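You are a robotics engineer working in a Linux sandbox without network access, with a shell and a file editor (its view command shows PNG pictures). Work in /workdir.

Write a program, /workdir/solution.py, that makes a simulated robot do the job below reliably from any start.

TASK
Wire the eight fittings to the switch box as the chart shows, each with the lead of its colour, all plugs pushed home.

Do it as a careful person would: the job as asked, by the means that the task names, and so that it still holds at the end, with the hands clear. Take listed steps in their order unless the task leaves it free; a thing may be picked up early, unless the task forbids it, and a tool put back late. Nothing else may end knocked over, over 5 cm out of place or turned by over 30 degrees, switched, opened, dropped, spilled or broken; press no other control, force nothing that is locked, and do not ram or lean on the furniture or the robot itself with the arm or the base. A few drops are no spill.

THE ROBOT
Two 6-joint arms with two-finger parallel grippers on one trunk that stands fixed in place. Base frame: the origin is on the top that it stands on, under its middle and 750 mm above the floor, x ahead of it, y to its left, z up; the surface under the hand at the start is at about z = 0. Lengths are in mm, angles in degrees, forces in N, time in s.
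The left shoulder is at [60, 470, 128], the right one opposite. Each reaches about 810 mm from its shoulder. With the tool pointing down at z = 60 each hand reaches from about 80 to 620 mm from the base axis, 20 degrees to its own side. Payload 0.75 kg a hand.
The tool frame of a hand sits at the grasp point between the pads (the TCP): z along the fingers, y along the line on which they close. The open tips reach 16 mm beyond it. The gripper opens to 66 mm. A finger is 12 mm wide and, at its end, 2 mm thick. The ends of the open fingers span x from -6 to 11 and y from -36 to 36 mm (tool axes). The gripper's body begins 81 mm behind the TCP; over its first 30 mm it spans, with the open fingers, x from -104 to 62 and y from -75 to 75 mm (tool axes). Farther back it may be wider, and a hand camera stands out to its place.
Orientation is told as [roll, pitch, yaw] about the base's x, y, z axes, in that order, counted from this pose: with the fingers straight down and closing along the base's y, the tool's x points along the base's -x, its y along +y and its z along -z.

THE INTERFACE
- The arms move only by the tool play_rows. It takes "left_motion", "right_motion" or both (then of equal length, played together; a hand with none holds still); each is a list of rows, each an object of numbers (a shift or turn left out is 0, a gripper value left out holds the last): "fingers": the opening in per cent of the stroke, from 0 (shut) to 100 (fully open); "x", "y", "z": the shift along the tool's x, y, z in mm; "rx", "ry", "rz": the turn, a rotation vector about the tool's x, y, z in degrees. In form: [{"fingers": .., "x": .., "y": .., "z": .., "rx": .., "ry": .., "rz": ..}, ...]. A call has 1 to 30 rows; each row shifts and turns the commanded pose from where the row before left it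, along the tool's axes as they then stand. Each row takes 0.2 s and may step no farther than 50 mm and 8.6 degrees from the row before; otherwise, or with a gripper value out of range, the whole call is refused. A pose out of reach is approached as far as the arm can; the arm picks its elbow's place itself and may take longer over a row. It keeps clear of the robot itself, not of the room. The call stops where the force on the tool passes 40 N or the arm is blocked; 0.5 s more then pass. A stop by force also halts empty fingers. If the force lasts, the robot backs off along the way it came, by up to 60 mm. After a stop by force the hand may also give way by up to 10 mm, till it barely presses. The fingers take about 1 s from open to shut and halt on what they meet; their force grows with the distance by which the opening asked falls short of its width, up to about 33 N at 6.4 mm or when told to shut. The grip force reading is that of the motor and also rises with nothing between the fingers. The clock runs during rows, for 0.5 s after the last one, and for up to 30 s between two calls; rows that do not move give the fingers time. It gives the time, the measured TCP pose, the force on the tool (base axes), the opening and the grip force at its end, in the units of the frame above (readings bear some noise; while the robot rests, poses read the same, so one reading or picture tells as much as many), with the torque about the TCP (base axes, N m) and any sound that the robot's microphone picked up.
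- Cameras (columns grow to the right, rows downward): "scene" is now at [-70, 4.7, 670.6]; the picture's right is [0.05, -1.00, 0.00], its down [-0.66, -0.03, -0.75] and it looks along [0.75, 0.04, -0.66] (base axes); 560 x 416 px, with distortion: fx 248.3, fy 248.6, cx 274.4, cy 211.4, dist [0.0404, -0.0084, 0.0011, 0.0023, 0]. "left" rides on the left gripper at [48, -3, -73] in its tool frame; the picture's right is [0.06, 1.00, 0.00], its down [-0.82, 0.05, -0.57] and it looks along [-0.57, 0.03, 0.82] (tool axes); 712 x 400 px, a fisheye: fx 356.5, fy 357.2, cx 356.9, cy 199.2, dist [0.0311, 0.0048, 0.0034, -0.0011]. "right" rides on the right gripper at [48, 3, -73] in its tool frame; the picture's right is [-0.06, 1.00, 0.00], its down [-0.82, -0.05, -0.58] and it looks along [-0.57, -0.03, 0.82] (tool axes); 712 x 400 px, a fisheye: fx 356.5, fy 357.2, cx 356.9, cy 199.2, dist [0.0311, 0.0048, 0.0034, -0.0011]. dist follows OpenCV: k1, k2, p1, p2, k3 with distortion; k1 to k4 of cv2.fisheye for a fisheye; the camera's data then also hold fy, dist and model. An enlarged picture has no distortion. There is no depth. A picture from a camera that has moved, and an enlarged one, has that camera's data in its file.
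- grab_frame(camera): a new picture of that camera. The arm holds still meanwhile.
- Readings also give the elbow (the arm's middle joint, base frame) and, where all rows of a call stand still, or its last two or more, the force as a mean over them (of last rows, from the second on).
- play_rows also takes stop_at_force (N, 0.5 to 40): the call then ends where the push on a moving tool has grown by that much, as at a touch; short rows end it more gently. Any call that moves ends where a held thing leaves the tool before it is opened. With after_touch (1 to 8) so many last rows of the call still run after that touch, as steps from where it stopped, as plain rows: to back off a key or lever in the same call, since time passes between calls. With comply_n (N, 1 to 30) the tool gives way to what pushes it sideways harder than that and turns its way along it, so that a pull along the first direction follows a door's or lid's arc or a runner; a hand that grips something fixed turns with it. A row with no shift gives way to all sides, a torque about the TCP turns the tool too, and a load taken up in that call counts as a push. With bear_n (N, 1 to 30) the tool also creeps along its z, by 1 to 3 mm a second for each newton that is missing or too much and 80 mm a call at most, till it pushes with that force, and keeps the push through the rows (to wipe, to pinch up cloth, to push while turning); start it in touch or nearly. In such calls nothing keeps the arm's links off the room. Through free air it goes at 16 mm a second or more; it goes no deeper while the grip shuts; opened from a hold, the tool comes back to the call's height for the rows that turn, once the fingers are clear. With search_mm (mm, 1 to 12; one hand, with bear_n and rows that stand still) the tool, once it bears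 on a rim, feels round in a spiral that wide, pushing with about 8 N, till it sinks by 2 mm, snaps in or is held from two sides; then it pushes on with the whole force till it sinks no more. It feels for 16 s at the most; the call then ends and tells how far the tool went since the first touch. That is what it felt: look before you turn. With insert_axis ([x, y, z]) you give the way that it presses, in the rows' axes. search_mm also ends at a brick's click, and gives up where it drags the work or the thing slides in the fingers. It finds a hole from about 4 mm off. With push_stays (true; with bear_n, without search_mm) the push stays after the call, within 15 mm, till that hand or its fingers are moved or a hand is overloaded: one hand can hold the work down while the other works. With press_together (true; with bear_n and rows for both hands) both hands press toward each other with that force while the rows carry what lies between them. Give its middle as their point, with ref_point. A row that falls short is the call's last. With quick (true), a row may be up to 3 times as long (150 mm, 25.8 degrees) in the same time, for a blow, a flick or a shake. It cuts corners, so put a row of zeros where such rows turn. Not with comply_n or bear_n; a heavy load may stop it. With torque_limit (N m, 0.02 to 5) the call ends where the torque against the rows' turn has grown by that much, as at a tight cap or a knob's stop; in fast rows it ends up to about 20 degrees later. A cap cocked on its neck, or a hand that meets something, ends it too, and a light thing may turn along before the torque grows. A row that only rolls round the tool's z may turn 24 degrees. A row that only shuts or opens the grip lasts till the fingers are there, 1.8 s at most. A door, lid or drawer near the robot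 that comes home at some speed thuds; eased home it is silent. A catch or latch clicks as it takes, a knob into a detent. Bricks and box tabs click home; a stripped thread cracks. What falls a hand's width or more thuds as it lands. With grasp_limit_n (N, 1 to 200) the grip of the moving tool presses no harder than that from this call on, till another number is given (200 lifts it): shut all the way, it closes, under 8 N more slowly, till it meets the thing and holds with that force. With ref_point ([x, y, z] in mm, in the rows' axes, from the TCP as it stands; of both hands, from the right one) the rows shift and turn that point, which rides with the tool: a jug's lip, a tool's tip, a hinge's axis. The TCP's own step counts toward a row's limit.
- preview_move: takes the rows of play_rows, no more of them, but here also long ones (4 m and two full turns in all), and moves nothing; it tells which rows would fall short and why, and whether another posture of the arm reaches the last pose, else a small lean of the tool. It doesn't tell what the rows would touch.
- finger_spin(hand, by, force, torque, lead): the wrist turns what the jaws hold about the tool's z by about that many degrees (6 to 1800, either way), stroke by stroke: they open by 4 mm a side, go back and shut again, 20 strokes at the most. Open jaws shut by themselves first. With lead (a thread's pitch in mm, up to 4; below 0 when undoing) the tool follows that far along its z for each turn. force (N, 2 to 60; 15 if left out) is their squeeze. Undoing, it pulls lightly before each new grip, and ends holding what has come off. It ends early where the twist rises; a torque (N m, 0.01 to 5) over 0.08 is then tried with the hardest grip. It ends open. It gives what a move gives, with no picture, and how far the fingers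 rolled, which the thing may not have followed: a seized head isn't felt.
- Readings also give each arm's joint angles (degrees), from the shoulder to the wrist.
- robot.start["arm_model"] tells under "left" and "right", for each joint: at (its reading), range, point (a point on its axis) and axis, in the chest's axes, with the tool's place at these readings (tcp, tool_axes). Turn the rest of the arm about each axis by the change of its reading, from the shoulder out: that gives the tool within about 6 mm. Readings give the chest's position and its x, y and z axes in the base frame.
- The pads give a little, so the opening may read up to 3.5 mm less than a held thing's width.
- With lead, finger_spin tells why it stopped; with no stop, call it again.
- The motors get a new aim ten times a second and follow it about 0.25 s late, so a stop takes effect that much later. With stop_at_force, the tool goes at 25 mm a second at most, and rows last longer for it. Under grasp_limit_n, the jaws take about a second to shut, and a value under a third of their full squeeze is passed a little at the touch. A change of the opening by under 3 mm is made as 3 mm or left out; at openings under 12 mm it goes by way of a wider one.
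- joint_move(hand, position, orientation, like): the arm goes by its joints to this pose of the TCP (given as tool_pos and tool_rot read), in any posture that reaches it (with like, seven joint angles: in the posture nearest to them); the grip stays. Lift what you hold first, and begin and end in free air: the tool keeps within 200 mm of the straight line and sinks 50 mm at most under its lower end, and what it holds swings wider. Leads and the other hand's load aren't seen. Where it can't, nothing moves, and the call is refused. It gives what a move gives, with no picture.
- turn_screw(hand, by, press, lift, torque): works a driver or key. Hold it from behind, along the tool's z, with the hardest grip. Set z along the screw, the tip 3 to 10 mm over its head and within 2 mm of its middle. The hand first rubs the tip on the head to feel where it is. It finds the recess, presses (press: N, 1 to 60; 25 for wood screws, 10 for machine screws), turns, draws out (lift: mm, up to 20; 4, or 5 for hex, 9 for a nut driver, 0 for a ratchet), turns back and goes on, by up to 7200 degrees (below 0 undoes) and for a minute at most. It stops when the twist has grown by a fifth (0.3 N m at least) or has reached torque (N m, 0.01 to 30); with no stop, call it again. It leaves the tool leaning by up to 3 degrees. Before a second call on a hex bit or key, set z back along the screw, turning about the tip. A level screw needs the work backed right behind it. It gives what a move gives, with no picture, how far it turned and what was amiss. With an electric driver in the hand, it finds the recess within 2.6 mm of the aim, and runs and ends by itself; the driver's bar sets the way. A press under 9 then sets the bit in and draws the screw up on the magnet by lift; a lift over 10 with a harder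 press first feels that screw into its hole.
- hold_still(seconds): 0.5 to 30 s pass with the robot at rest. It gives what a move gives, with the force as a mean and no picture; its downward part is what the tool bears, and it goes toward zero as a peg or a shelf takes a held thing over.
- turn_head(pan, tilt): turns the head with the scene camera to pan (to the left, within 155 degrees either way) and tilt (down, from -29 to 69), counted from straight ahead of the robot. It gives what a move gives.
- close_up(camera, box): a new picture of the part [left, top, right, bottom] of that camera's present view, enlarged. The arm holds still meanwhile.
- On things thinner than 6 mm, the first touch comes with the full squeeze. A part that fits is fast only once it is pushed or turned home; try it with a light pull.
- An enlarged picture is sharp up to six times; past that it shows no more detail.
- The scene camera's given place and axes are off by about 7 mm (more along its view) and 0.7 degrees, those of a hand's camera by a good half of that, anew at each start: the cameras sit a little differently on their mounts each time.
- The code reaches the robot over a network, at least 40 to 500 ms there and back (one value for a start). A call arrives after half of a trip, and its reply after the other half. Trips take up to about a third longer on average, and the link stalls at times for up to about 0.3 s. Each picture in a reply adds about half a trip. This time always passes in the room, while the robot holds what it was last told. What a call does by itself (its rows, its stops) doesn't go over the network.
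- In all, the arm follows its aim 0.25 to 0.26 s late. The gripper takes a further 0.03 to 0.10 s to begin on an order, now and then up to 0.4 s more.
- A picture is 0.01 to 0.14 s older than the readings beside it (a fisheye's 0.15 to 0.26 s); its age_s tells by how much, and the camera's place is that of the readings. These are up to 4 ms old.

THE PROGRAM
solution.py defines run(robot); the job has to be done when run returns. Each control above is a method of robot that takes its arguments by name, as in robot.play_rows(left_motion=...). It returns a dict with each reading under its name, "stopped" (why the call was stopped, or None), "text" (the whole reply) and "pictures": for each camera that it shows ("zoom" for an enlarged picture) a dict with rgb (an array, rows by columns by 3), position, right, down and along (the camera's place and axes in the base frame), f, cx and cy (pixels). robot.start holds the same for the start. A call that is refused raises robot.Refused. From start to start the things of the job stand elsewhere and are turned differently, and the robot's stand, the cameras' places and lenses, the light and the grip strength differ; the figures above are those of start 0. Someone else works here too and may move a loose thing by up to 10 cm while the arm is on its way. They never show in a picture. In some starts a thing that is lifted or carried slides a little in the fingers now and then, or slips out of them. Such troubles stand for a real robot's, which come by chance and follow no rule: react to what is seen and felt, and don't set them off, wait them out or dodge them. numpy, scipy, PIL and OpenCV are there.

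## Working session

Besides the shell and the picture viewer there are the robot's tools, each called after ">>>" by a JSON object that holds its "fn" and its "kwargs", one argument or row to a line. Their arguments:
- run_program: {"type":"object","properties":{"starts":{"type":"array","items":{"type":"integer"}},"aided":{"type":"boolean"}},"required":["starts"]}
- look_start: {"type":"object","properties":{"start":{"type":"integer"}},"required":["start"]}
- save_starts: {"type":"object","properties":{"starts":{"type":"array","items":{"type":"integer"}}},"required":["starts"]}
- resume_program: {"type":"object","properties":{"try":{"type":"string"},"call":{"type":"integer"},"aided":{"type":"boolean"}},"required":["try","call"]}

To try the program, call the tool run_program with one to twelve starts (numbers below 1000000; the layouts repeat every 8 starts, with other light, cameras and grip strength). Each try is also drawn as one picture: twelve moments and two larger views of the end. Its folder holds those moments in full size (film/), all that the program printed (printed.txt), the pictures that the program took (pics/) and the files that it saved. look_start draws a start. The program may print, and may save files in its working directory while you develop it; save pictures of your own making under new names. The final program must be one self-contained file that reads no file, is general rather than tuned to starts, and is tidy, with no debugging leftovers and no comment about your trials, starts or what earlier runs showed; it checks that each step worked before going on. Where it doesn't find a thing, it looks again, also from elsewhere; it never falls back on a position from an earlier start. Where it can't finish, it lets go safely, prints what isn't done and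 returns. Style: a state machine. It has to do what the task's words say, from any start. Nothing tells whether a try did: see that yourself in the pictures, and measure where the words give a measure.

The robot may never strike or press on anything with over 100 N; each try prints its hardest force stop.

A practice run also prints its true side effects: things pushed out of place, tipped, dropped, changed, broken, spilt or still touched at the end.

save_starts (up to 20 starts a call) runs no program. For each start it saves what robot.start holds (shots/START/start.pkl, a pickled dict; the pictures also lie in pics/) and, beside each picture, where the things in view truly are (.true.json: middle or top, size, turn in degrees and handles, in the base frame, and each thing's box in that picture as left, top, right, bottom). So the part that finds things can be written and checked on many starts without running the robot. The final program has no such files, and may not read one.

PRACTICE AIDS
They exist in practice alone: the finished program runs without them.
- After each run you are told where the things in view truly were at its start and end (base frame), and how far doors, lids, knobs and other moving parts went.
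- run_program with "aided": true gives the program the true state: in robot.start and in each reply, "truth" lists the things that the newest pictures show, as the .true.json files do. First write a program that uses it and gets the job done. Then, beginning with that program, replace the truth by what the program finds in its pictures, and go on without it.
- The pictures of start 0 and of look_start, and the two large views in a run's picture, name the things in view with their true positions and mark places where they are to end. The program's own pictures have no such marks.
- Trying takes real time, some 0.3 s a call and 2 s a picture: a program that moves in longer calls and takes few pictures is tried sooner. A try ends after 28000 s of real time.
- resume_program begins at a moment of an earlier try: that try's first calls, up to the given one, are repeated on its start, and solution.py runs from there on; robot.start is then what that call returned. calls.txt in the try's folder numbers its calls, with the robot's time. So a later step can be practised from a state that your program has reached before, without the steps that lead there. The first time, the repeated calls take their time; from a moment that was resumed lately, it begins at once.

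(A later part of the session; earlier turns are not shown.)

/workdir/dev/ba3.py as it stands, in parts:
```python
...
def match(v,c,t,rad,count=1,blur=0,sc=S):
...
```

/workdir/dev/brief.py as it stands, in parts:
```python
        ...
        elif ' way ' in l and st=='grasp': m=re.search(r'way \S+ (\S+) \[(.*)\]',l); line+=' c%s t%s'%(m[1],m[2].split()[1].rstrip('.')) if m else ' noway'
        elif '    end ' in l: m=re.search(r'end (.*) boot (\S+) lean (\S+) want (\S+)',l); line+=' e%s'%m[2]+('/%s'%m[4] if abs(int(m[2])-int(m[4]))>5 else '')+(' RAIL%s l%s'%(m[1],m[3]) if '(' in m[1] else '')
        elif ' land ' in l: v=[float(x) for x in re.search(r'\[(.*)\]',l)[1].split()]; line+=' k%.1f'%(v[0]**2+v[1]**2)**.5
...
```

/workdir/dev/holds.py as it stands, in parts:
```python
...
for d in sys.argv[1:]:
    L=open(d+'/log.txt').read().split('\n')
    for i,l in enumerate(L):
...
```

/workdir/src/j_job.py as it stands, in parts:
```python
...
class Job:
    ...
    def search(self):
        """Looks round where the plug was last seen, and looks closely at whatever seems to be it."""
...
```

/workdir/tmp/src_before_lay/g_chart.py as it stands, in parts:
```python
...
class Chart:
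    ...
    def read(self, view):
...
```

```bash
cd /workdir; cat > dev/story.py <<'EOF'
"""python3 dev/story.py run [t0 t1]: one line for each notable event"""
import re,sys
L=open('runs/'+sys.argv[1]+'/log.txt').read().split('\n'); t0,t1=map(float,sys.argv[2:4]) if len(sys.argv)>3 else (0,1e9)
out=[];state='';t=0;fit=None
def n(s): return ','.join('%.0f'%float(x) for x in s.split())
for l in L:
    if l and l[0]!=' ':
        if fit and t0<=t<=t1: out.append(fit)
        fit=None; w=l.split(); state=w[0]; t=float(w[2]) if len(w)>2 and w[1]=='t' else t
        if not t0<=t<=t1: continue
        if state=='locate': out.append('\n%.0f %s'%(t,' '.join(w[3:])))
        elif state in('search','tow','stand','sweep','release','enter'): out.append(state.upper())
        continue
    if not t0<=t<=t1: continue
    m=re.match(r'    \[(\d+)\] plug (\S+) \[(.*?)\] \[.*?\] (\w+) lean (\d+) boot (\S+)(?:.*hold \[(.*?)\] (\d+))?',l)
    if m and state in('locate','search','lift','stand','check','seat'): fit='#%s %s %s(%s) l%s b%s'%(m[1],m[2],m[4][0],n(m[3]),m[5],m[6])+(' h%s/%s'%(n(m[7].split()[2]),m[8]) if m[7] else '')
    m=re.match(r'    way (\w+) (\S+) \[(.*?)\] h (\d+)',l)
    if m and state=='grasp': out.append('way%s[%s]h%s'%(m[2],n(m[3])[2:],m[4]))
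    m=re.match(r'    end (.*) boot (\S+) lean (\S+)',l)
    if m: out.append('end%s b%s l%s'%(m[1],m[2],m[3]))
    m=re.match(r'    grip t \S+ \[(.*?)\] \[(.*?)\]',l)
    if m and state=='recover': out.append('@(%s)'%n(m[1]))
    if 'TROUBLE' in l:
        if fit: out.append(fit); fit=None
        out.append('!!'+re.sub(r'the |plug for \S+ ?|[a-z]+ plug for \S+ ?','',l[10:]))
    if 'held thing left' in l: out.append('SLIP:'+re.search(r'row \d+',l)[0])
    if 'passed its limit' in l: out.append('FORCE')
    if l.startswith(('    DROP','    LOST')): out.append(l.strip())
print(' '.join(out))
EOF
python3 dev/story.py 028_start207 600 3300
```

```text
RELEASE 
617 WHITE (1, 3) -> 6 left #70 0.94 s(-17,236,25) l0 b164 way0.3[-10,180]h15 #71 0.82 h(-15,236,42) l1 b164 h15/10 SLIP:row 16 !!left hand was stopped on its way @(25,45,125) 
648 WHITE None -> 6 left #75 0.39 l(36,65,24) l44 b-175 SEARCH #128 0.90 l(15,190,21) l28 b179 !!cannot be taken as it lies @(12,193,112) 
1272 WHITE STERN LIGHT -> STERN LIGHT left #130 0.93 s(-113,100,38) l1 b110 way0.0[0,180]h15 #131 0.83 h(-109,95,60) l2 b110 h16/1 TOW endSTERN LIGHT b110 l0 ENTER #136 0.81 h(-113,100,36) l2 b111 h16/0 RELEASE #137 0.91 s(-113,100,37) l1 b111 
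1360 WHITE None -> 6 left #139 0.08 l(-4,312,62) l65 b100 SEARCH #143 0.91 l(-61,384,18) l60 b-120 way38.6[,50,60]h22 #144 0.78 h(-59,384,36) l60 b-119 h22/49 end(1, 2) b146 l0 STAND #147 0.85 h(-52,235,26) l1 b146 h20/49 RELEASE 
1466 WHITE (1, 2) -> 6 left #149 0.94 s(-51,236,25) l1 b144 way0.3[-10,180]h15 #150 0.83 h(-50,235,42) l1 b144 h14/10 SLIP:row 17 !!left hand was stopped on its way @(24,41,127) 
1502 WHITE None -> 6 left #154 0.35 l(47,46,33) l89 b-179 SEARCH #172 0.84 l(-51,104,46) l65 b112 way38.1[20,-150]h18 #175 0.53 h(-72,98,71) l115 b114 h6/161 end(1, 3) b166 l0 STAND #178 0.85 h(-15,234,33) l1 b166 h19/17 #179 0.83 h(-13,233,43) l1 b166 h19/17 end(1, 2) b166 l0 STAND #182 0.85 h(-52,234,24) l1 b166 h19/17 RELEASE 
1816 WHITE (1, 2) -> 6 left #183 0.95 s(-51,235,25) l2 b152 way0.3[-10,180]h15 #184 0.87 h(-50,234,42) l2 b152 h14/10 SLIP:row 16 !!left hand was stopped on its way @(20,49,126) 
1845 WHITE None -> 6 left #188 0.34 l(34,70,43) l119 b63 SEARCH #239 0.44 l(32,-162,39) l114 b-153 !!is not to be found @(29,-129,94) 
2488 WHITE STERN LIGHT -> STERN LIGHT left #242 0.82 s(-113,100,38) l2 b111 way0.0[0,180]h15 #243 0.82 h(-112,100,52) l2 b111 h15/1 TOW endSTERN LIGHT b110 l0 ENTER #248 0.79 h(-113,100,36) l1 b110 h15/0 RELEASE #249 0.93 s(-113,100,37) l0 b110 
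2585 WHITE None -> 6 left #251 0.09 l(30,289,15) l30 b122 SEARCH #254 0.90 l(-64,380,18) l60 b-123 way41.0[40,60]h22 #255 0.75 h(-63,382,34) l59 b-124 h22/39 end(1, 3) b166 l10 STAND #259 0.73 h(-17,234,25) l8 b167 h22/38 RELEASE 
2683 WHITE (1, 3) -> 6 left #260 0.93 s(-17,235,26) l0 b162 way0.3[-10,180]h15 #261 0.87 h(-16,235,41) l1 b163 h17/10 SLIP:row 15 !!left hand was stopped on its way @(23,58,127) 
2714 WHITE None -> 6 left #265 0.33 l(50,63,40) l103 b153 SEARCH #269 0.95 l(1,138,29) l12 b156 way1.5[-10,-165]h15 #270 0.87 h(1,139,45) l12 b156 h16/10 SLIP:row 11 !!left hand was stopped on its way @(24,43,127) 
2818 WHITE None -> 6 left #274 0.27 l(34,67,28) l55 b-1 SEARCH #331 0.31 l(41,176,8) l63 b35 !!is not to be found
```

```bash
cd /workdir; python3 dev/story.py 028_start303 100 3000
```

```text
#18 0.88 h(-113,100,37) l1 b110 h14/0 RELEASE #19 0.94 s(-113,100,37) l1 b110 
112 WHITE (1, 3) -> 6 left #21 0.81 s(-18,234,27) l14 b161 way0.3[-10,180]h15 #22 0.82 h(-15,234,43) l13 b162 h15/10 DROP 0.6 [ 10. 108. 115.] !!dropped @(12,107,126) 
144 WHITE None -> 6 left #26 0.81 l(-3,114,22) l29 b119 !!cannot be taken as it lies @(17,113,112) 
180 WHITE STERN LIGHT -> STERN LIGHT left #28 0.93 s(-113,100,37) l1 b110 way0.0[0,180]h15 #29 0.85 h(-109,94,62) l1 b110 h14/0 TOW endSTERN LIGHT b110 l0 ENTER #34 0.83 h(-113,100,36) l1 b110 h14/0 RELEASE #35 0.94 s(-113,100,38) l1 b110 
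258 WHITE None -> 6 left #37 0.11 l(10,290,20) l25 b-62 SEARCH #41 0.92 l(-66,378,19) l60 b-135 way36.1[40,60]h22 #42 0.80 h(-64,378,34) l60 b-135 h23/40 end(1, 3) b166 l10 STAND #46 0.71 h(-16,235,27) l5 b168 h21/35 RELEASE 
350 WHITE (1, 3) -> 6 left #48 0.90 s(-17,235,26) l16 b164 way0.7[-10,170]h15 #49 0.88 h(-17,235,45) l15 b164 h15/10 SLIP:row 15 !!left hand was stopped on its way @(21,60,122) 
381 WHITE None -> 6 left #53 0.49 l(50,85,33) l78 b159 SEARCH #110 0.44 l(100,161,39) l119 b64 !!is not to be found @(114,160,105) 
1006 WHITE STERN LIGHT -> STERN LIGHT left #113 0.88 s(-113,101,39) l1 b110 way0.0[0,180]h15 #114 0.80 h(-110,98,54) l1 b110 h16/0 TOW endSTERN LIGHT b110 l0 ENTER #119 0.85 h(-113,100,36) l2 b116 h16/2 RELEASE #120 0.93 s(-113,100,37) l1 b116 
1098 WHITE None -> 6 left #122 0.06 l(41,310,28) l113 b34 SEARCH #126 0.92 l(-63,382,21) l60 b-135 way37.4[40,60]h22 #127 0.79 h(-59,383,36) l57 b-135 h24/37 end(1, 2) b166 l10 STAND #130 0.78 h(-52,236,26) l7 b166 h24/35 RELEASE 
1202 WHITE (1, 2) -> 6 left #132 0.85 s(-52,236,27) l15 b154 way0.3[-10,180]h15 #133 0.79 h(-49,236,44) l14 b153 h15/9 SLIP:row 16 !!left hand was stopped on its way @(19,59,125) 
1233 WHITE None -> 6 left #136 0.33 l(48,86,34) l82 b-16 SEARCH #185 0.52 l(103,163,39) l117 b-0 !!is not to be found @(102,170,106) 
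1806 WHITE STERN LIGHT -> STERN LIGHT left #188 0.85 s(-113,100,38) l2 b116 way0.0[0,180]h15 #189 0.82 h(-108,95,53) l2 b116 h14/2 TOW endSTERN LIGHT b110 l0 ENTER #194 0.88 h(-113,100,36) l0 b111 h14/2 RELEASE #195 0.93 s(-113,100,38) l1 b111 
1891 WHITE None -> 6 left #197 0.06 l(30,289,3) l63 b-96 SEARCH #200 0.93 l(-59,382,20) l60 b-138 way38.3[40,60]h22 #203 0.35 h(-70,397,49) l119 b-142 h2/139 end(1, 3) b166 l0 end(1, 3) b166 l0 STAND #210 0.74 h(-17,234,25) l1 b165 h22/11 RELEASE 
1986 WHITE (1, 3) -> 6 left #212 0.86 s(-18,236,26) l10 b155 way0.3[-10,180]h15 #213 0.82 h(-17,234,42) l10 b156 h13/10 SLIP:row 15 !!left hand was stopped on its way @(22,62,125) 
2015 WHITE None -> 6 left #217 0.39 l(59,90,20) l37 b93 SEARCH #228 0.94 l(-18,155,48) l11 b137 way0.7[-10,180]h15 #229 0.89 h(-18,155,62) l11 b138 h13/11 SLIP:row 10 !!left hand was stopped on its way @(18,55,125) 
2183 WHITE None -> 6 left #232 0.29 l(36,67,24) l72 b97 SEARCH #266 0.87 l(-61,141,45) l61 b111 way45.1[30,-150]h15 !!fingers do not get to  @(-74,127,65) 
2610 WHITE None -> 6 left #269 0.78 l(-80,129,52) l104 b121 way42.0[60,60]h21 #272 0.44 h(-60,142,58) l76 b115 h6/118 end(1, 2) b146 l10 STAND #278 0.51 h(-47,234,33) l10 b146 h20/47 #280 0.63 h(-53,230,42) l10 b149 h17/46 end6 b129 l0 SWEEP ENTER FORCE #304 0.56 h(35,28,69) l1 b128 h17/58 end(1, 2) b146 l10 STAND #310 0.49 h(-51,234,32) l9 b146 h18/41 !!is not seen in hand @(-55,230,54) 
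2806 WHITE None -> 6 left #314 0.77 l(-55,233,32) l87 b141 way37.7[,30,45]h21 #317 0.39 h(-40,252,56) l93 b145 h2/151 end6 b123 l0 ENTER #324 0.74 h(32,24,68) l3 b122 h13/34 end6 b120 l0 ENTER #330 0.74 h(31,26,64) l1 b117 h13/35 end6 b114 l0 SWEEP ENTER #340 0.75 h(32,24,67) l1 b115 h13/39 end6 b129 l0 SWEEP
```

```bash
cd /workdir; wc -l src/*.py; cat mk.sh; cat src/j_job.py
```

```text
  135 src/a_head.py
  136 src/b_view.py
  125 src/c_marks.py
  337 src/d_arm.py
  273 src/e_plug.py
   70 src/g_chart.py
  141 src/h_plan.py
  478 src/j_job.py
    4 src/z_run.py
 1699 total
#!/bin/bash
cd /workdir; cat src/[a-y]_*.py dev/log.py dev/$1.py > solution.py; python3 -m py_compile solution.py && wc -l solution.py; date


# ---------------------------------------------------------------- the job

HOME_WITHIN = 1.5
DETOUR = 25  # the cost of setting a plug down in a rail to take it anew
RELAY = 5  # the cost of passing a plug from arm to arm by way of its fitting's socket
PATIENCE = 20  # troubles with one plug
RESTARTS = 6
TIME_LIMIT = 6000  # s


class Plug:
    """One end of a lead. Its place is a key of HOLES, or None while it is not known to stand in one."""

    def __init__(self, colour, place, goal):
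        self.colour, self.place, self.goal = colour, place, goal
        self.pose = self.rest = upright(HOLES[place], 90 * place[0])  # as it is, and as it last lay by itself
        self.partner, self.troubles, self.fumbles, self.tried = None, 0, 0, []
        self.within = HOME_WITHIN  # how far above its socket it may seem to stand
        self.tows = False  # whether it is to pull its partner out of a place where that cannot be taken

    def __str__(self):
        return f"the {self.colour.lower()} plug for {self.goal}"

    @property
    def home(self):
        return self.place == self.goal and self.pose[2, 3] < SOCKETS[self.goal][2] + self.within


class Job:
    """The state machine: each state does one step and returns the next state."""

    def __init__(self, robot):
        self.robot = robot
        self.arms = {side: Arm(robot, side) for side in SIDES}
        self.arm = self.arms["left"]
        self.plugs, self.plug, self.held = [], None, None
        self.unchecked, self.restarts, self.sighted = [], 0, None

    # Getting ready

    def park(self, arm):
        above = arm.highest(arm.hand, max(0, 220 - arm.hand[2, 3]))
        arm.go(above, arm.base @ pose([300, 400 * SIDES[arm.side], 330], from_angles([0, 0, 0])), pace=45)

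    def use(self, arm):
        if arm is not self.arm:
            self.park(self.arm)
        self.arm = arm
        return arm

    def scene_zoom(self, point):
        """An enlarged picture from the head of what lies round a point of the base frame."""
        middle, half = self.head.project(point), self.head.f * [335, 230] / length(point - self.head.T[:3, 3])
        box = np.clip(np.r_[middle - half, middle + half], 0, np.tile(self.head.grey.shape[::-1], 2))
        return View(self.robot.close_up(camera="scene", box=[int(v) for v in box])["pictures"]["zoom"])

    def find_board(self):
        for arm in self.arms.values():
            self.park(arm)
        self.robot.turn_head(pan=(0, 10, -10)[self.restarts % 3], tilt=48)
        self.head = View(self.robot.grab_frame(camera="scene")["pictures"]["scene"])
        for y in (0, 200, -200):
            middle = np.array([480.0, y, PANEL_Z])
            board = board_in(self.scene_zoom(middle), middle)
            if board is not None:
                for arm in self.arms.values():
                    arm.start_over(inverse(board))
                return self.calibrate if self.plugs else self.find_leads
        raise Trouble("the board is not to be seen")

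    def find_leads(self):
        board = inverse(self.arm.base)
        view = self.scene_zoom(carried(board, PANEL_Z * UP))
        places, pixels = agreeing_marks(view.within(board), 40)
        for radius in (6, 3):
            board = refitted(view, board, places, pixels, [20, 20, 20, 2, 2, 2])
            places, pixels = near_marks(view.within(board), radius)
        self.racked, misfit = racked_leads(view.within(board))
        if misfit > 0.5:
            raise Trouble("the leads are not all to be seen in the rails")
        return self.calibrate

    def look(self, wide=0):
        view = self.arm.picture()
        self.marks = self.arm.fix(view, wide)
        return view

    def calibrate(self):
        for side in ("right", "left"):
            arm, s, views, wide = self.use(self.arms[side]), SIDES[side], [], 50
            for x, y, z, tilt, azimuth in ((-60, 130, 190, 0, -45), (0, 130, 150, -10, -70), (-60, 200, 140, 0, -90),
                                           (30, 100, 130, -25, -50), (0, 330, 140, 0, -70)):
                arm.go(pose([x, y * s, z + 15 * (self.restarts % 3)], from_angles([0, tilt, azimuth * s])), pace=40, fingers=66)
                views.append(self.look(wide))
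                wide = wide if not self.marks else 30 if wide > 30 else 0
            for _ in range(3):
                shift, score = fingertip_shift(views[0], np.max([view.grey for view in views], 0), arm.mount)
                arm.mount, arm.flange = pose(-shift) @ arm.mount, arm.flange @ pose(shift)
            if wide or score < 0.85:
                raise Trouble(f"the {side} camera does not find its bearings")
            arm.white = white_in(views[1])
        return self.read_chart

    def read_chart(self):
        chart = self.arms["left"].chart = self.arms["right"].chart = Chart()
        for attempt, y in enumerate((90, 0, -90, 190, 40, -180, 280, 130)):
            if chart.pose is None:
                aim = carried(self.arm.base, [200, y, chart.MIDDLE_Z])
            else:
                aim = chart.middle(chart.unread()[-1]) + [0, (0, 30, -30)[attempt % 3], 0]
            arm = self.use(self.arms["left" if carried(inverse(self.arm.base), aim)[1] > -80 else "right"])
            arm.go(arm.seeing(aim, -162 * SIDES[arm.side], 350, 15, arm.mount[:3, 2]), pace=45)
            view = self.look()
            if chart.pose is None:
                chart.find(view, aim)
            if chart.pose is not None:
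                chart.read(view)
            if not chart.unread():
                arm.go(pose([0, 200 * SIDES[arm.side], 200], from_angles([0, 0, -80 * SIDES[arm.side]])), pace=45)
                return self.choose if self.plugs else self.order_leads
        raise Trouble("the chart cannot be read")

    def order_leads(self):
        leads = []
        for number, colour, fitting in self.arm.chart.lines():
            first, second = sorted(self.racked[colour], key=lambda hole: length(RAILS[hole] - SOCKETS[fitting]))
            lead = Plug(colour, first, fitting), Plug(colour, second, number)
            lead[0].partner, lead[1].partner = lead[::-1]
            leads.append(lead)
        self.plugs = [plug for lead in sorted(leads, key=urgency) for plug in lead]
        return self.choose

    # Deciding

    def choose(self):
        waiting = [plug for plug in self.plugs if (plug.tows or not plug.home) and plug.troubles < PATIENCE]
        if waiting and self.arm.reply["time"] < TIME_LIMIT:
            self.plug = max(waiting, key=lambda plug: plug.tows)
            return self.plan
        return self.inspect if self.unchecked else self.finish

    def planner(self, arm, plug):
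        return Planner(arm, [other.pose for other in self.plugs if other is not plug])

    def berths(self):
        """The rails' free holes, each with the way that the plug's cable would leave it and a cost."""
        plug, taken = self.plug, [other.place for other in self.plugs if other is not self.plug]
        berths = {hole: berth(hole, plug.rest, plug.partner.pose) for hole in RAILS if hole not in taken}
        return [(hole, azimuth, strain + 2 * plug.tried.count(hole)) for hole, (azimuth, strain) in berths.items()]

    def straight_way(self, arm, plug, socket, other):
        """The cost and the hold for taking a plug to a socket in one go."""
        planner = self.planner(arm, plug)
        holds = UPRIGHT_HOLDS if plug.place else ALL_HOLDS
        return planner.taking(plug.pose, holds, lambda grasp, bound: planner.seating(grasp, socket, other, bound)[0])

    def best_way(self, arm):
        """The cost and the hold for taking the plug to its socket, or else to a rail."""
        plug, planner, berths = self.plug, self.planner(arm, self.plug), self.berths()
        way = self.straight_way(arm, plug, plug.goal, plug.partner.goal)
        if way[0] < DETOUR:
            return way
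        cost, grasp = planner.taking(plug.pose, ALL_HOLDS, lambda grasp, bound: length(carried(grasp, PINCH) - 15 * UP)
                                     + planner.standing(grasp, berths, min(bound, 60))[0])
        return min(way, (cost + DETOUR, grasp), key=lambda way: way[0])

    def plan(self):
        """Picks the arm. Where neither does well, the lead's ends swap, and the one in the fitting moves on to the box."""
        plug, partner, arms = self.plug, self.plug.partner, sorted(self.arms.values(), key=lambda arm: arm is not self.arm)
        if plug.tows:
            arms = [self.arms["left" if (SOCKETS[plug.goal] + SOCKETS[partner.goal])[1] > 0 else "right"]]
        cost, arm = min(((self.best_way(arm)[0] + 3 * (arm is not self.arm), arm) for arm in arms), key=lambda way: way[0])
        if cost > RELAY and partner.home and partner.goal in FITTINGS and plug.place in RAILS and not partner.tried[2:]:
            swapped = sum(min(self.straight_way(arm, a, b.goal, a.goal)[0] for arm in arms) for a, b in ((plug, partner), (partner, plug)))
            if swapped + RELAY < cost:
                plug.goal, partner.goal = partner.goal, plug.goal
                self.plug = partner
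                return self.plan
        sighted, self.sighted = self.sighted == (plug, arm), None
        self.use(arm)
        return self.grasp if sighted else self.locate

    # Looking for a plug

    def view_of(self, point, azimuth, distance=150, half=90):
        self.arm.go(self.arm.seeing(point, azimuth * SIDES[self.arm.side], distance), pace=40, fingers=66)
        return self.arm.zoom(self.look(), point, half)

    def stands(self, plug):
        """Whether a plug stands in its hole; looks from more sides while its pose is in doubt."""
        zooms, hole = [], HOLES[plug.place]
        for azimuth in (-80, -20, -130):
            zooms.append(self.view_of(hole + 16 * UP, azimuth))
            found, score = standing_plug(zooms, plug.colour, hole)
            plain = score > 0.78 and lean_of(found) < 8 and (plug.place in RAILS or found[2, 3] < hole[2] + plug.within)
            if plain or score > 0.62 and len(zooms) > 1:
                plug.pose = plug.rest = found
                return True
        return False

    def lies_near(self, plug, middle):
        """Whether a plug that is astray is found near a place."""
        zooms, others = [], [other.pose for other in self.plugs if other is not plug and other.place]
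        for azimuth in (-80, -20, -130):
            zooms.append(without(self.view_of(middle, azimuth, 160, 115), others))
            if len(zooms) > 1:
                found, score = loose_plug(zooms, plug.colour, middle)
                if score > (0.72 if len(zooms) < 3 else 0.58):
                    hole = min(HOLES, key=lambda hole: length(HOLES[hole] - found[:3, 3]))
                    plug.place = hole if length(HOLES[hole] - found[:3, 3]) < 3 and lean_of(found) < 20 else None
                    plug.pose = plug.rest = found
                    self.sighted = plug, self.arm
                    return True
                if score < 0.35:
                    break
        return False

    def locate(self):
        plug = self.plug
        if plug.place and self.stands(plug):
            return self.grasp if plug.tows or not plug.home else self.choose
        had_place, plug.place = plug.place, None
        if had_place and not self.marks:
            return self.take_bearings
        return self.choose if self.lies_near(plug, carried(plug.pose, MIDDLE)) else self.search

    def search(self):
        """Looks round where the plug was last seen, and looks closely at whatever seems to be it."""
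        plug, last, looked = self.plug, np.r_[self.plug.pose[:2, 3], PANEL_Z], []
        others = [other.pose for other in self.plugs if other is not plug and other.place]
        tiles = [np.array([x, y, PANEL_Z]) for x in (-125, 0, 125) for y in range(-375, 376, 125)]
        for tile in sorted([last, *tiles], key=lambda tile: length(tile - last))[:10]:
            self.use(min(self.arms.values(), key=lambda arm: length(tile - arm.shoulder) - 150 * (arm is self.arm)))
            zoom = without(self.view_of(tile, -80 + 25 * (plug.troubles % 3 - 1), 270, 115), others)
            for place in sightings(zoom, plug.colour)[:2]:
                if all(length(place - other) > 18 for other in looked):
                    looked.append(place)
                    if self.lies_near(plug, place):
                        return self.choose
        plug.troubles += 2
        plug.tows, plug.partner.tows = False, True
        raise Trouble(f"{plug} is not to be found")

    # Moving a plug

    def measure(self, either_way_up=False):
        """Looks at how the plug lies in the hand, and gives its pose on the board."""
        arm, plug, best = self.arm, self.plug, (None, 0)
        view = self.look()
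        for half, swing, flip in [(75, 24, 0), (110, 60, 0)] + [(75, 24, 180)] * either_way_up:
            if best[1] < 0.74 and arm.width > 9:
                expected = arm.hand @ self.held @ swung(np.eye(4), MIDDLE, [flip, 0, 0])
                zoom = arm.zoom(view, carried(expected, 9 * UP), half)
                best = max(best, held_plug(zoom, plug.colour, expected, arm.hand, swing), key=lambda fit: fit[1])
        if best[1] < 0.5:
            raise Trouble(f"{plug} is not seen in the hand")
        plug.pose, self.held = best[0], inverse(arm.hand) @ best[0]
        return plug.pose

    def grasp(self):
        arm, plug = self.arm, self.plug
        grasp = self.best_way(arm)[1]
        if grasp is None or plug.fumbles > 1 and not plug.place:
            plug.fumbles, plug.tows, plug.partner.tows = 0, False, not plug.place
            raise Trouble(f"{plug} cannot be taken as it lies")
        plug.fumbles += 1
        hand = plug.pose @ grasp
        pinched = carried(hand, PINCH)
        back = 24 * upward_across(hand[:3, 1])
        arm.go(raised(pose(back) @ hand, 21), pose(back) @ hand, fingers=OPENING)
        arm.trim(PINCH, pinched + back, 1.5)
        arm.go(hand, pace=8)
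        if arm.settle(PINCH, pinched, 1.2) > 8:
            raise Trouble(f"the fingers do not get to {plug}")
        if not 10.5 < arm.grip(0) < 15:
            raise Trouble(f"the fingers did not close on {plug}")
        self.held, self.hole, self.misses, plug.fumbles = inverse(arm.hand) @ plug.pose, plug.place, 0, 0
        if plug.place == plug.goal and not plug.tows and unsteadiness(grasp) < np.inf:
            plug.within = min(plug.within + 0.5, HOME_WITHIN + 1)
            return self.seat
        return self.lift

    def lift(self):
        """Draws the plug out of its hole."""
        arm, plug = self.arm, self.plug
        start = arm.hand[2, 3]
        if plug.place in SOCKETS:
            for force in (8, 14, 20, 26):
                if arm.hand[2, 3] < start + 7:
                    arm.press(carried(self.held, TIP), -8, -force)
            arm.relax()
        arm.go(arm.highest(arm.hand, max(0, start + 16 - arm.hand[2, 3])), pace=5)
        self.measure(either_way_up=self.hole is None)
        if plug.place and plug.pose[2, 3] < HOLES[plug.place][2] + 7:
            raise Trouble(f"{plug} does not come out")
        plug.place = None
        return self.tow if plug.tows else self.carry

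    def tow(self):
        """Lifts the whole lead by this plug, and lets its other end down on the bare board."""
        arm, plug = self.arm, self.plug
        bare = np.array([0.0, 320 * SIDES[arm.side], 15])
        plug.tows, plug.partner.pose = False, pose(bare)
        arm.go(raised(arm.hand, 380), *(pose(bare + z * UP, arm.hand[:3, :3]) for z in (430, 250)), pace=10, stop_at_force=20)
        self.measure()
        return self.carry

    def carry(self):
        """Takes the plug over its socket or, where the hold does not do for that, over a rail."""
        arm, plug, planner, grasp = self.arm, self.plug, self.planner(self.arm, self.plug), inverse(self.held)
        (cost, self.end), self.hole = planner.seating(grasp, plug.goal, plug.partner.goal), plug.goal
        cost += 4 * self.misses
        if cost > DETOUR:
            other = planner.standing(grasp, self.berths())
            if other[0] + DETOUR < cost:
                _, self.hole, self.end = other
        if self.end is None or self.misses > 9:
            raise Trouble(f"{plug} cannot be set down as it is held")
        if length((plug.pose - self.end)[:2, 3]) > 15 or length(gap(plug.pose, self.end)[3:]) > 20:
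            height = 105 if plug.partner.place in SOCKETS else 80
            over = arm.highest(self.end @ grasp, height - self.end[2, 3])
            arm.go(arm.highest(arm.hand, height - plug.pose[2, 3]), over, pace=20)
            self.measure()
            if length(gap(inverse(grasp), self.held)[3:]) > 8:
                return self.carry
        return self.stand if self.hole in RAILS else self.sweep if self.misses > 1 else self.enter

    def hover(self, aside=(0, 0, 0)):
        """Brings the pin's tip just over the hole and gives the tip's place in the hand."""
        for _ in range(3):
            shift = HOLES[self.hole] + 6 * UP + aside - carried(self.end, TIP)
            self.arm.go(pose(shift) @ self.end @ inverse(self.held), pace=8)
            if length(gap(self.measure(), self.end)[3:5]) < 2.5:
                break
        return carried(self.held, TIP)

    def push(self, depth, force):
        tip = carried(self.held, TIP)
        self.arm.press(tip, max(0, carried(self.arm.hand, tip)[2] - HOLES[self.hole][2] + depth), force)

    def sweep(self):
        """Strokes away from the socket with the pin, to move off any cable that lies in the way."""
        arm, socket = self.arm, SOCKETS[self.hole]
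        for azimuth in np.arange(0, 360, 90) + 45 * (len(self.plug.tried) % 2 == 0):
            tip = self.hover(3 * direction(azimuth))
            arm.sink(tip, socket[2])
            start = raised(arm.hand, socket[2] - 1.5 - carried(arm.hand, tip)[2])
            arm.go(pose(16 * direction(azimuth)) @ start, pace=3)
            arm.go(raised(arm.hand, 8), pace=4)
        return self.enter

    def enter(self):
        """Sets the pin on the socket and pushes lightly, to see whether it goes in straight."""
        plug, socket = self.plug, SOCKETS[self.hole]
        aim = socket + (self.misses > 2) * 1.0 * direction(135 * len(plug.tried))
        plug.tried.append(self.hole)
        for _ in range(4):
            if length(self.arm.land(self.hover(), aim)[:2]) < 1.3:
                break
        self.push(4.5, 9)
        found = self.measure()
        if carried(found, TIP)[2] > socket[2] - 2.4 or lean_of(found) > 3.6 + 0.5 * self.misses:
            self.misses += 1
            return self.lift
        plug.place = self.hole
        return self.seat

    def seat(self):
        """Pushes the plug home."""
        for force in (16, 20, 24):
            self.push(PIN_LENGTH, force)
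            snapped = "snap" in self.arm.reply["text"]
            if snapped:
                break
        self.arm.relax()
        if self.measure()[2, 3] < SOCKETS[self.hole][2] + (self.plug.within if snapped else HOME_WITHIN / 2):
            return self.release
        self.misses += 2
        return self.lift

    def stand(self):
        """Sets the pin in a rail's hole and rights the plug there, which swings it in the fingers."""
        arm, plug, hole = self.arm, self.plug, RAILS[self.hole]
        plug.tried.append(self.hole)
        plug.troubles += 1
        arm.land(self.hover(), hole)
        hand, grasp, lean = arm.hand, inverse(self.held), np.cross(self.end[:3, 2], UP)
        steps = [swung(self.end, TIP, share * lean_of(self.end) * unit(lean)) for share in np.linspace(0, 1, 6)]
        depths = np.linspace(4, PIN_LENGTH, 6)
        arm.go(*(pivoted(hand, grasp, pose(hole - depth * UP - carried(step, TIP)) @ step) for step, depth in zip(steps, depths)), pace=3)
        self.held = inverse(arm.hand) @ pose(hole, steps[-1][:3, :3])
        found = self.measure()
        if length(found[:3, 3] - hole) > 5 or lean_of(found) > 18:
            self.misses += 2
            return self.lift
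        plug.place = self.hole
        return self.release

    def release(self):
        arm, plug = self.arm, self.plug
        arm.grip(OPENING - 2)
        self.held = None
        arm.go(arm.highest(arm.hand, 45), pace=10)
        self.unchecked = list(self.plugs)
        return self.check if plug.home else self.choose

    def check(self):
        """Looks whether a plug that was pushed home still is."""
        plug = self.plug
        if not self.stands(plug):
            plug.place = None
        plug.troubles += not plug.home
        return self.choose if self.marks else self.take_bearings

    # Ending

    def inspect(self):
        """Looks at a plug once more, after all have been moved."""
        plug = self.plug = min(self.unchecked, key=lambda plug: length(plug.pose[:3, 3] - self.arm.hand[:3, 3])
                               + 1e3 * (plug.pose[1, 3] * SIDES[self.arm.side] < 0))
        self.unchecked.remove(plug)
        if not plug.home:
            return self.choose
        self.use(self.arms["left" if plug.pose[1, 3] > 0 else "right"])
        return self.check

    def recover(self):
        """Lets go and backs off; what was being done is taken up anew."""
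        arm, plug = self.arm, self.plug
        if plug is None:
            self.restarts += 1
            return self.find_board if self.restarts < RESTARTS else self.finish
        plug.troubles += 1
        arm.relax()
        if self.held is not None:
            plug.pose, self.held = arm.hand @ self.held, None
            plug.pose[2, 3] = min(plug.pose[2, 3], 30)
            if arm.width > 9:
                arm.move(raised(arm.hand, min(0, 20 - self.planner(arm, plug).room(arm.hand, OPENING))), pace=8)
        arm.grip(OPENING)
        arm.move(arm.highest(arm.hand, 50), pace=10)
        return self.take_bearings

    def take_bearings(self):
        """Looks whether the board is still where it was, and finds it anew if not."""
        arm, side = self.arm, SIDES[self.arm.side]
        for each in self.arms.values():
            each.allow_for_a_push()
        arm.go(arm.highest(arm.hand, 40), arm.seeing(np.array([0, 110 * side, PANEL_Z]), -90 * side, 240), pace=40, fingers=66)
        self.look()
        if self.marks:
            return self.choose
        self.plug = None
        raise Trouble("the board is not where it was")

    def finish(self):
        if not self.plugs:
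            print("not done: no lead is wired")
        for plug in self.plugs:
            if not plug.home:
                print(f"not done: {plug} is not home")
        self.park(self.arm)

    def after_trouble_in(self, state):
        if state == self.finish:
            return None
        return self.choose if self.plug and state in (self.recover, self.take_bearings) else self.recover

    def work(self):
        state = self.find_board
        while state:
            try:
                state = state()
            except (Trouble, self.robot.Refused, ValueError, IndexError, cv2.error) as trouble:
                print(f"{state.__name__}: {trouble}")
                state = self.after_trouble_in(state)
```

```bash
cd /workdir; python3 dev/story.py 028_start207 600 3300 | head -150
```

```text
RELEASE 
617 WHITE (1, 3) -> 6 left #70 0.94 s(-17,236,25) l0 b164 way0.3[-10,180]h15 #71 0.82 h(-15,236,42) l1 b164 h15/10 SLIP:row 16 !!left hand was stopped on its way @(25,45,125) 
648 WHITE None -> 6 left #75 0.39 l(36,65,24) l44 b-175 SEARCH #128 0.90 l(15,190,21) l28 b179 !!cannot be taken as it lies @(12,193,112) 
1272 WHITE STERN LIGHT -> STERN LIGHT left #130 0.93 s(-113,100,38) l1 b110 way0.0[0,180]h15 #131 0.83 h(-109,95,60) l2 b110 h16/1 TOW endSTERN LIGHT b110 l0 ENTER #136 0.81 h(-113,100,36) l2 b111 h16/0 RELEASE #137 0.91 s(-113,100,37) l1 b111 
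1360 WHITE None -> 6 left #139 0.08 l(-4,312,62) l65 b100 SEARCH #143 0.91 l(-61,384,18) l60 b-120 way38.6[,50,60]h22 #144 0.78 h(-59,384,36) l60 b-119 h22/49 end(1, 2) b146 l0 STAND #147 0.85 h(-52,235,26) l1 b146 h20/49 RELEASE 
1466 WHITE (1, 2) -> 6 left #149 0.94 s(-51,236,25) l1 b144 way0.3[-10,180]h15 #150 0.83 h(-50,235,42) l1 b144 h14/10 SLIP:row 17 !!left hand was stopped on its way @(24,41,127) 
1502 WHITE None -> 6 left #154 0.35 l(47,46,33) l89 b-179 SEARCH #172 0.84 l(-51,104,46) l65 b112 way38.1[20,-150]h18 #175 0.53 h(-72,98,71) l115 b114 h6/161 end(1, 3) b166 l0 STAND #178 0.85 h(-15,234,33) l1 b166 h19/17 #179 0.83 h(-13,233,43) l1 b166 h19/17 end(1, 2) b166 l0 STAND #182 0.85 h(-52,234,24) l1 b166 h19/17 RELEASE 
1816 WHITE (1, 2) -> 6 left #183 0.95 s(-51,235,25) l2 b152 way0.3[-10,180]h15 #184 0.87 h(-50,234,42) l2 b152 h14/10 SLIP:row 16 !!left hand was stopped on its way @(20,49,126) 
1845 WHITE None -> 6 left #188 0.34 l(34,70,43) l119 b63 SEARCH #239 0.44 l(32,-162,39) l114 b-153 !!is not to be found @(29,-129,94) 
2488 WHITE STERN LIGHT -> STERN LIGHT left #242 0.82 s(-113,100,38) l2 b111 way0.0[0,180]h15 #243 0.82 h(-112,100,52) l2 b111 h15/1 TOW endSTERN LIGHT b110 l0 ENTER #248 0.79 h(-113,100,36) l1 b110 h15/0 RELEASE #249 0.93 s(-113,100,37) l0 b110 
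2585 WHITE None -> 6 left #251 0.09 l(30,289,15) l30 b122 SEARCH #254 0.90 l(-64,380,18) l60 b-123 way41.0[40,60]h22 #255 0.75 h(-63,382,34) l59 b-124 h22/39 end(1, 3) b166 l10 STAND #259 0.73 h(-17,234,25) l8 b167 h22/38 RELEASE 
2683 WHITE (1, 3) -> 6 left #260 0.93 s(-17,235,26) l0 b162 way0.3[-10,180]h15 #261 0.87 h(-16,235,41) l1 b163 h17/10 SLIP:row 15 !!left hand was stopped on its way @(23,58,127) 
2714 WHITE None -> 6 left #265 0.33 l(50,63,40) l103 b153 SEARCH #269 0.95 l(1,138,29) l12 b156 way1.5[-10,-165]h15 #270 0.87 h(1,139,45) l12 b156 h16/10 SLIP:row 11 !!left hand was stopped on its way @(24,43,127) 
2818 WHITE None -> 6 left #274 0.27 l(34,67,28) l55 b-1 SEARCH #331 0.31 l(41,176,8) l63 b35 !!is not to be found
```

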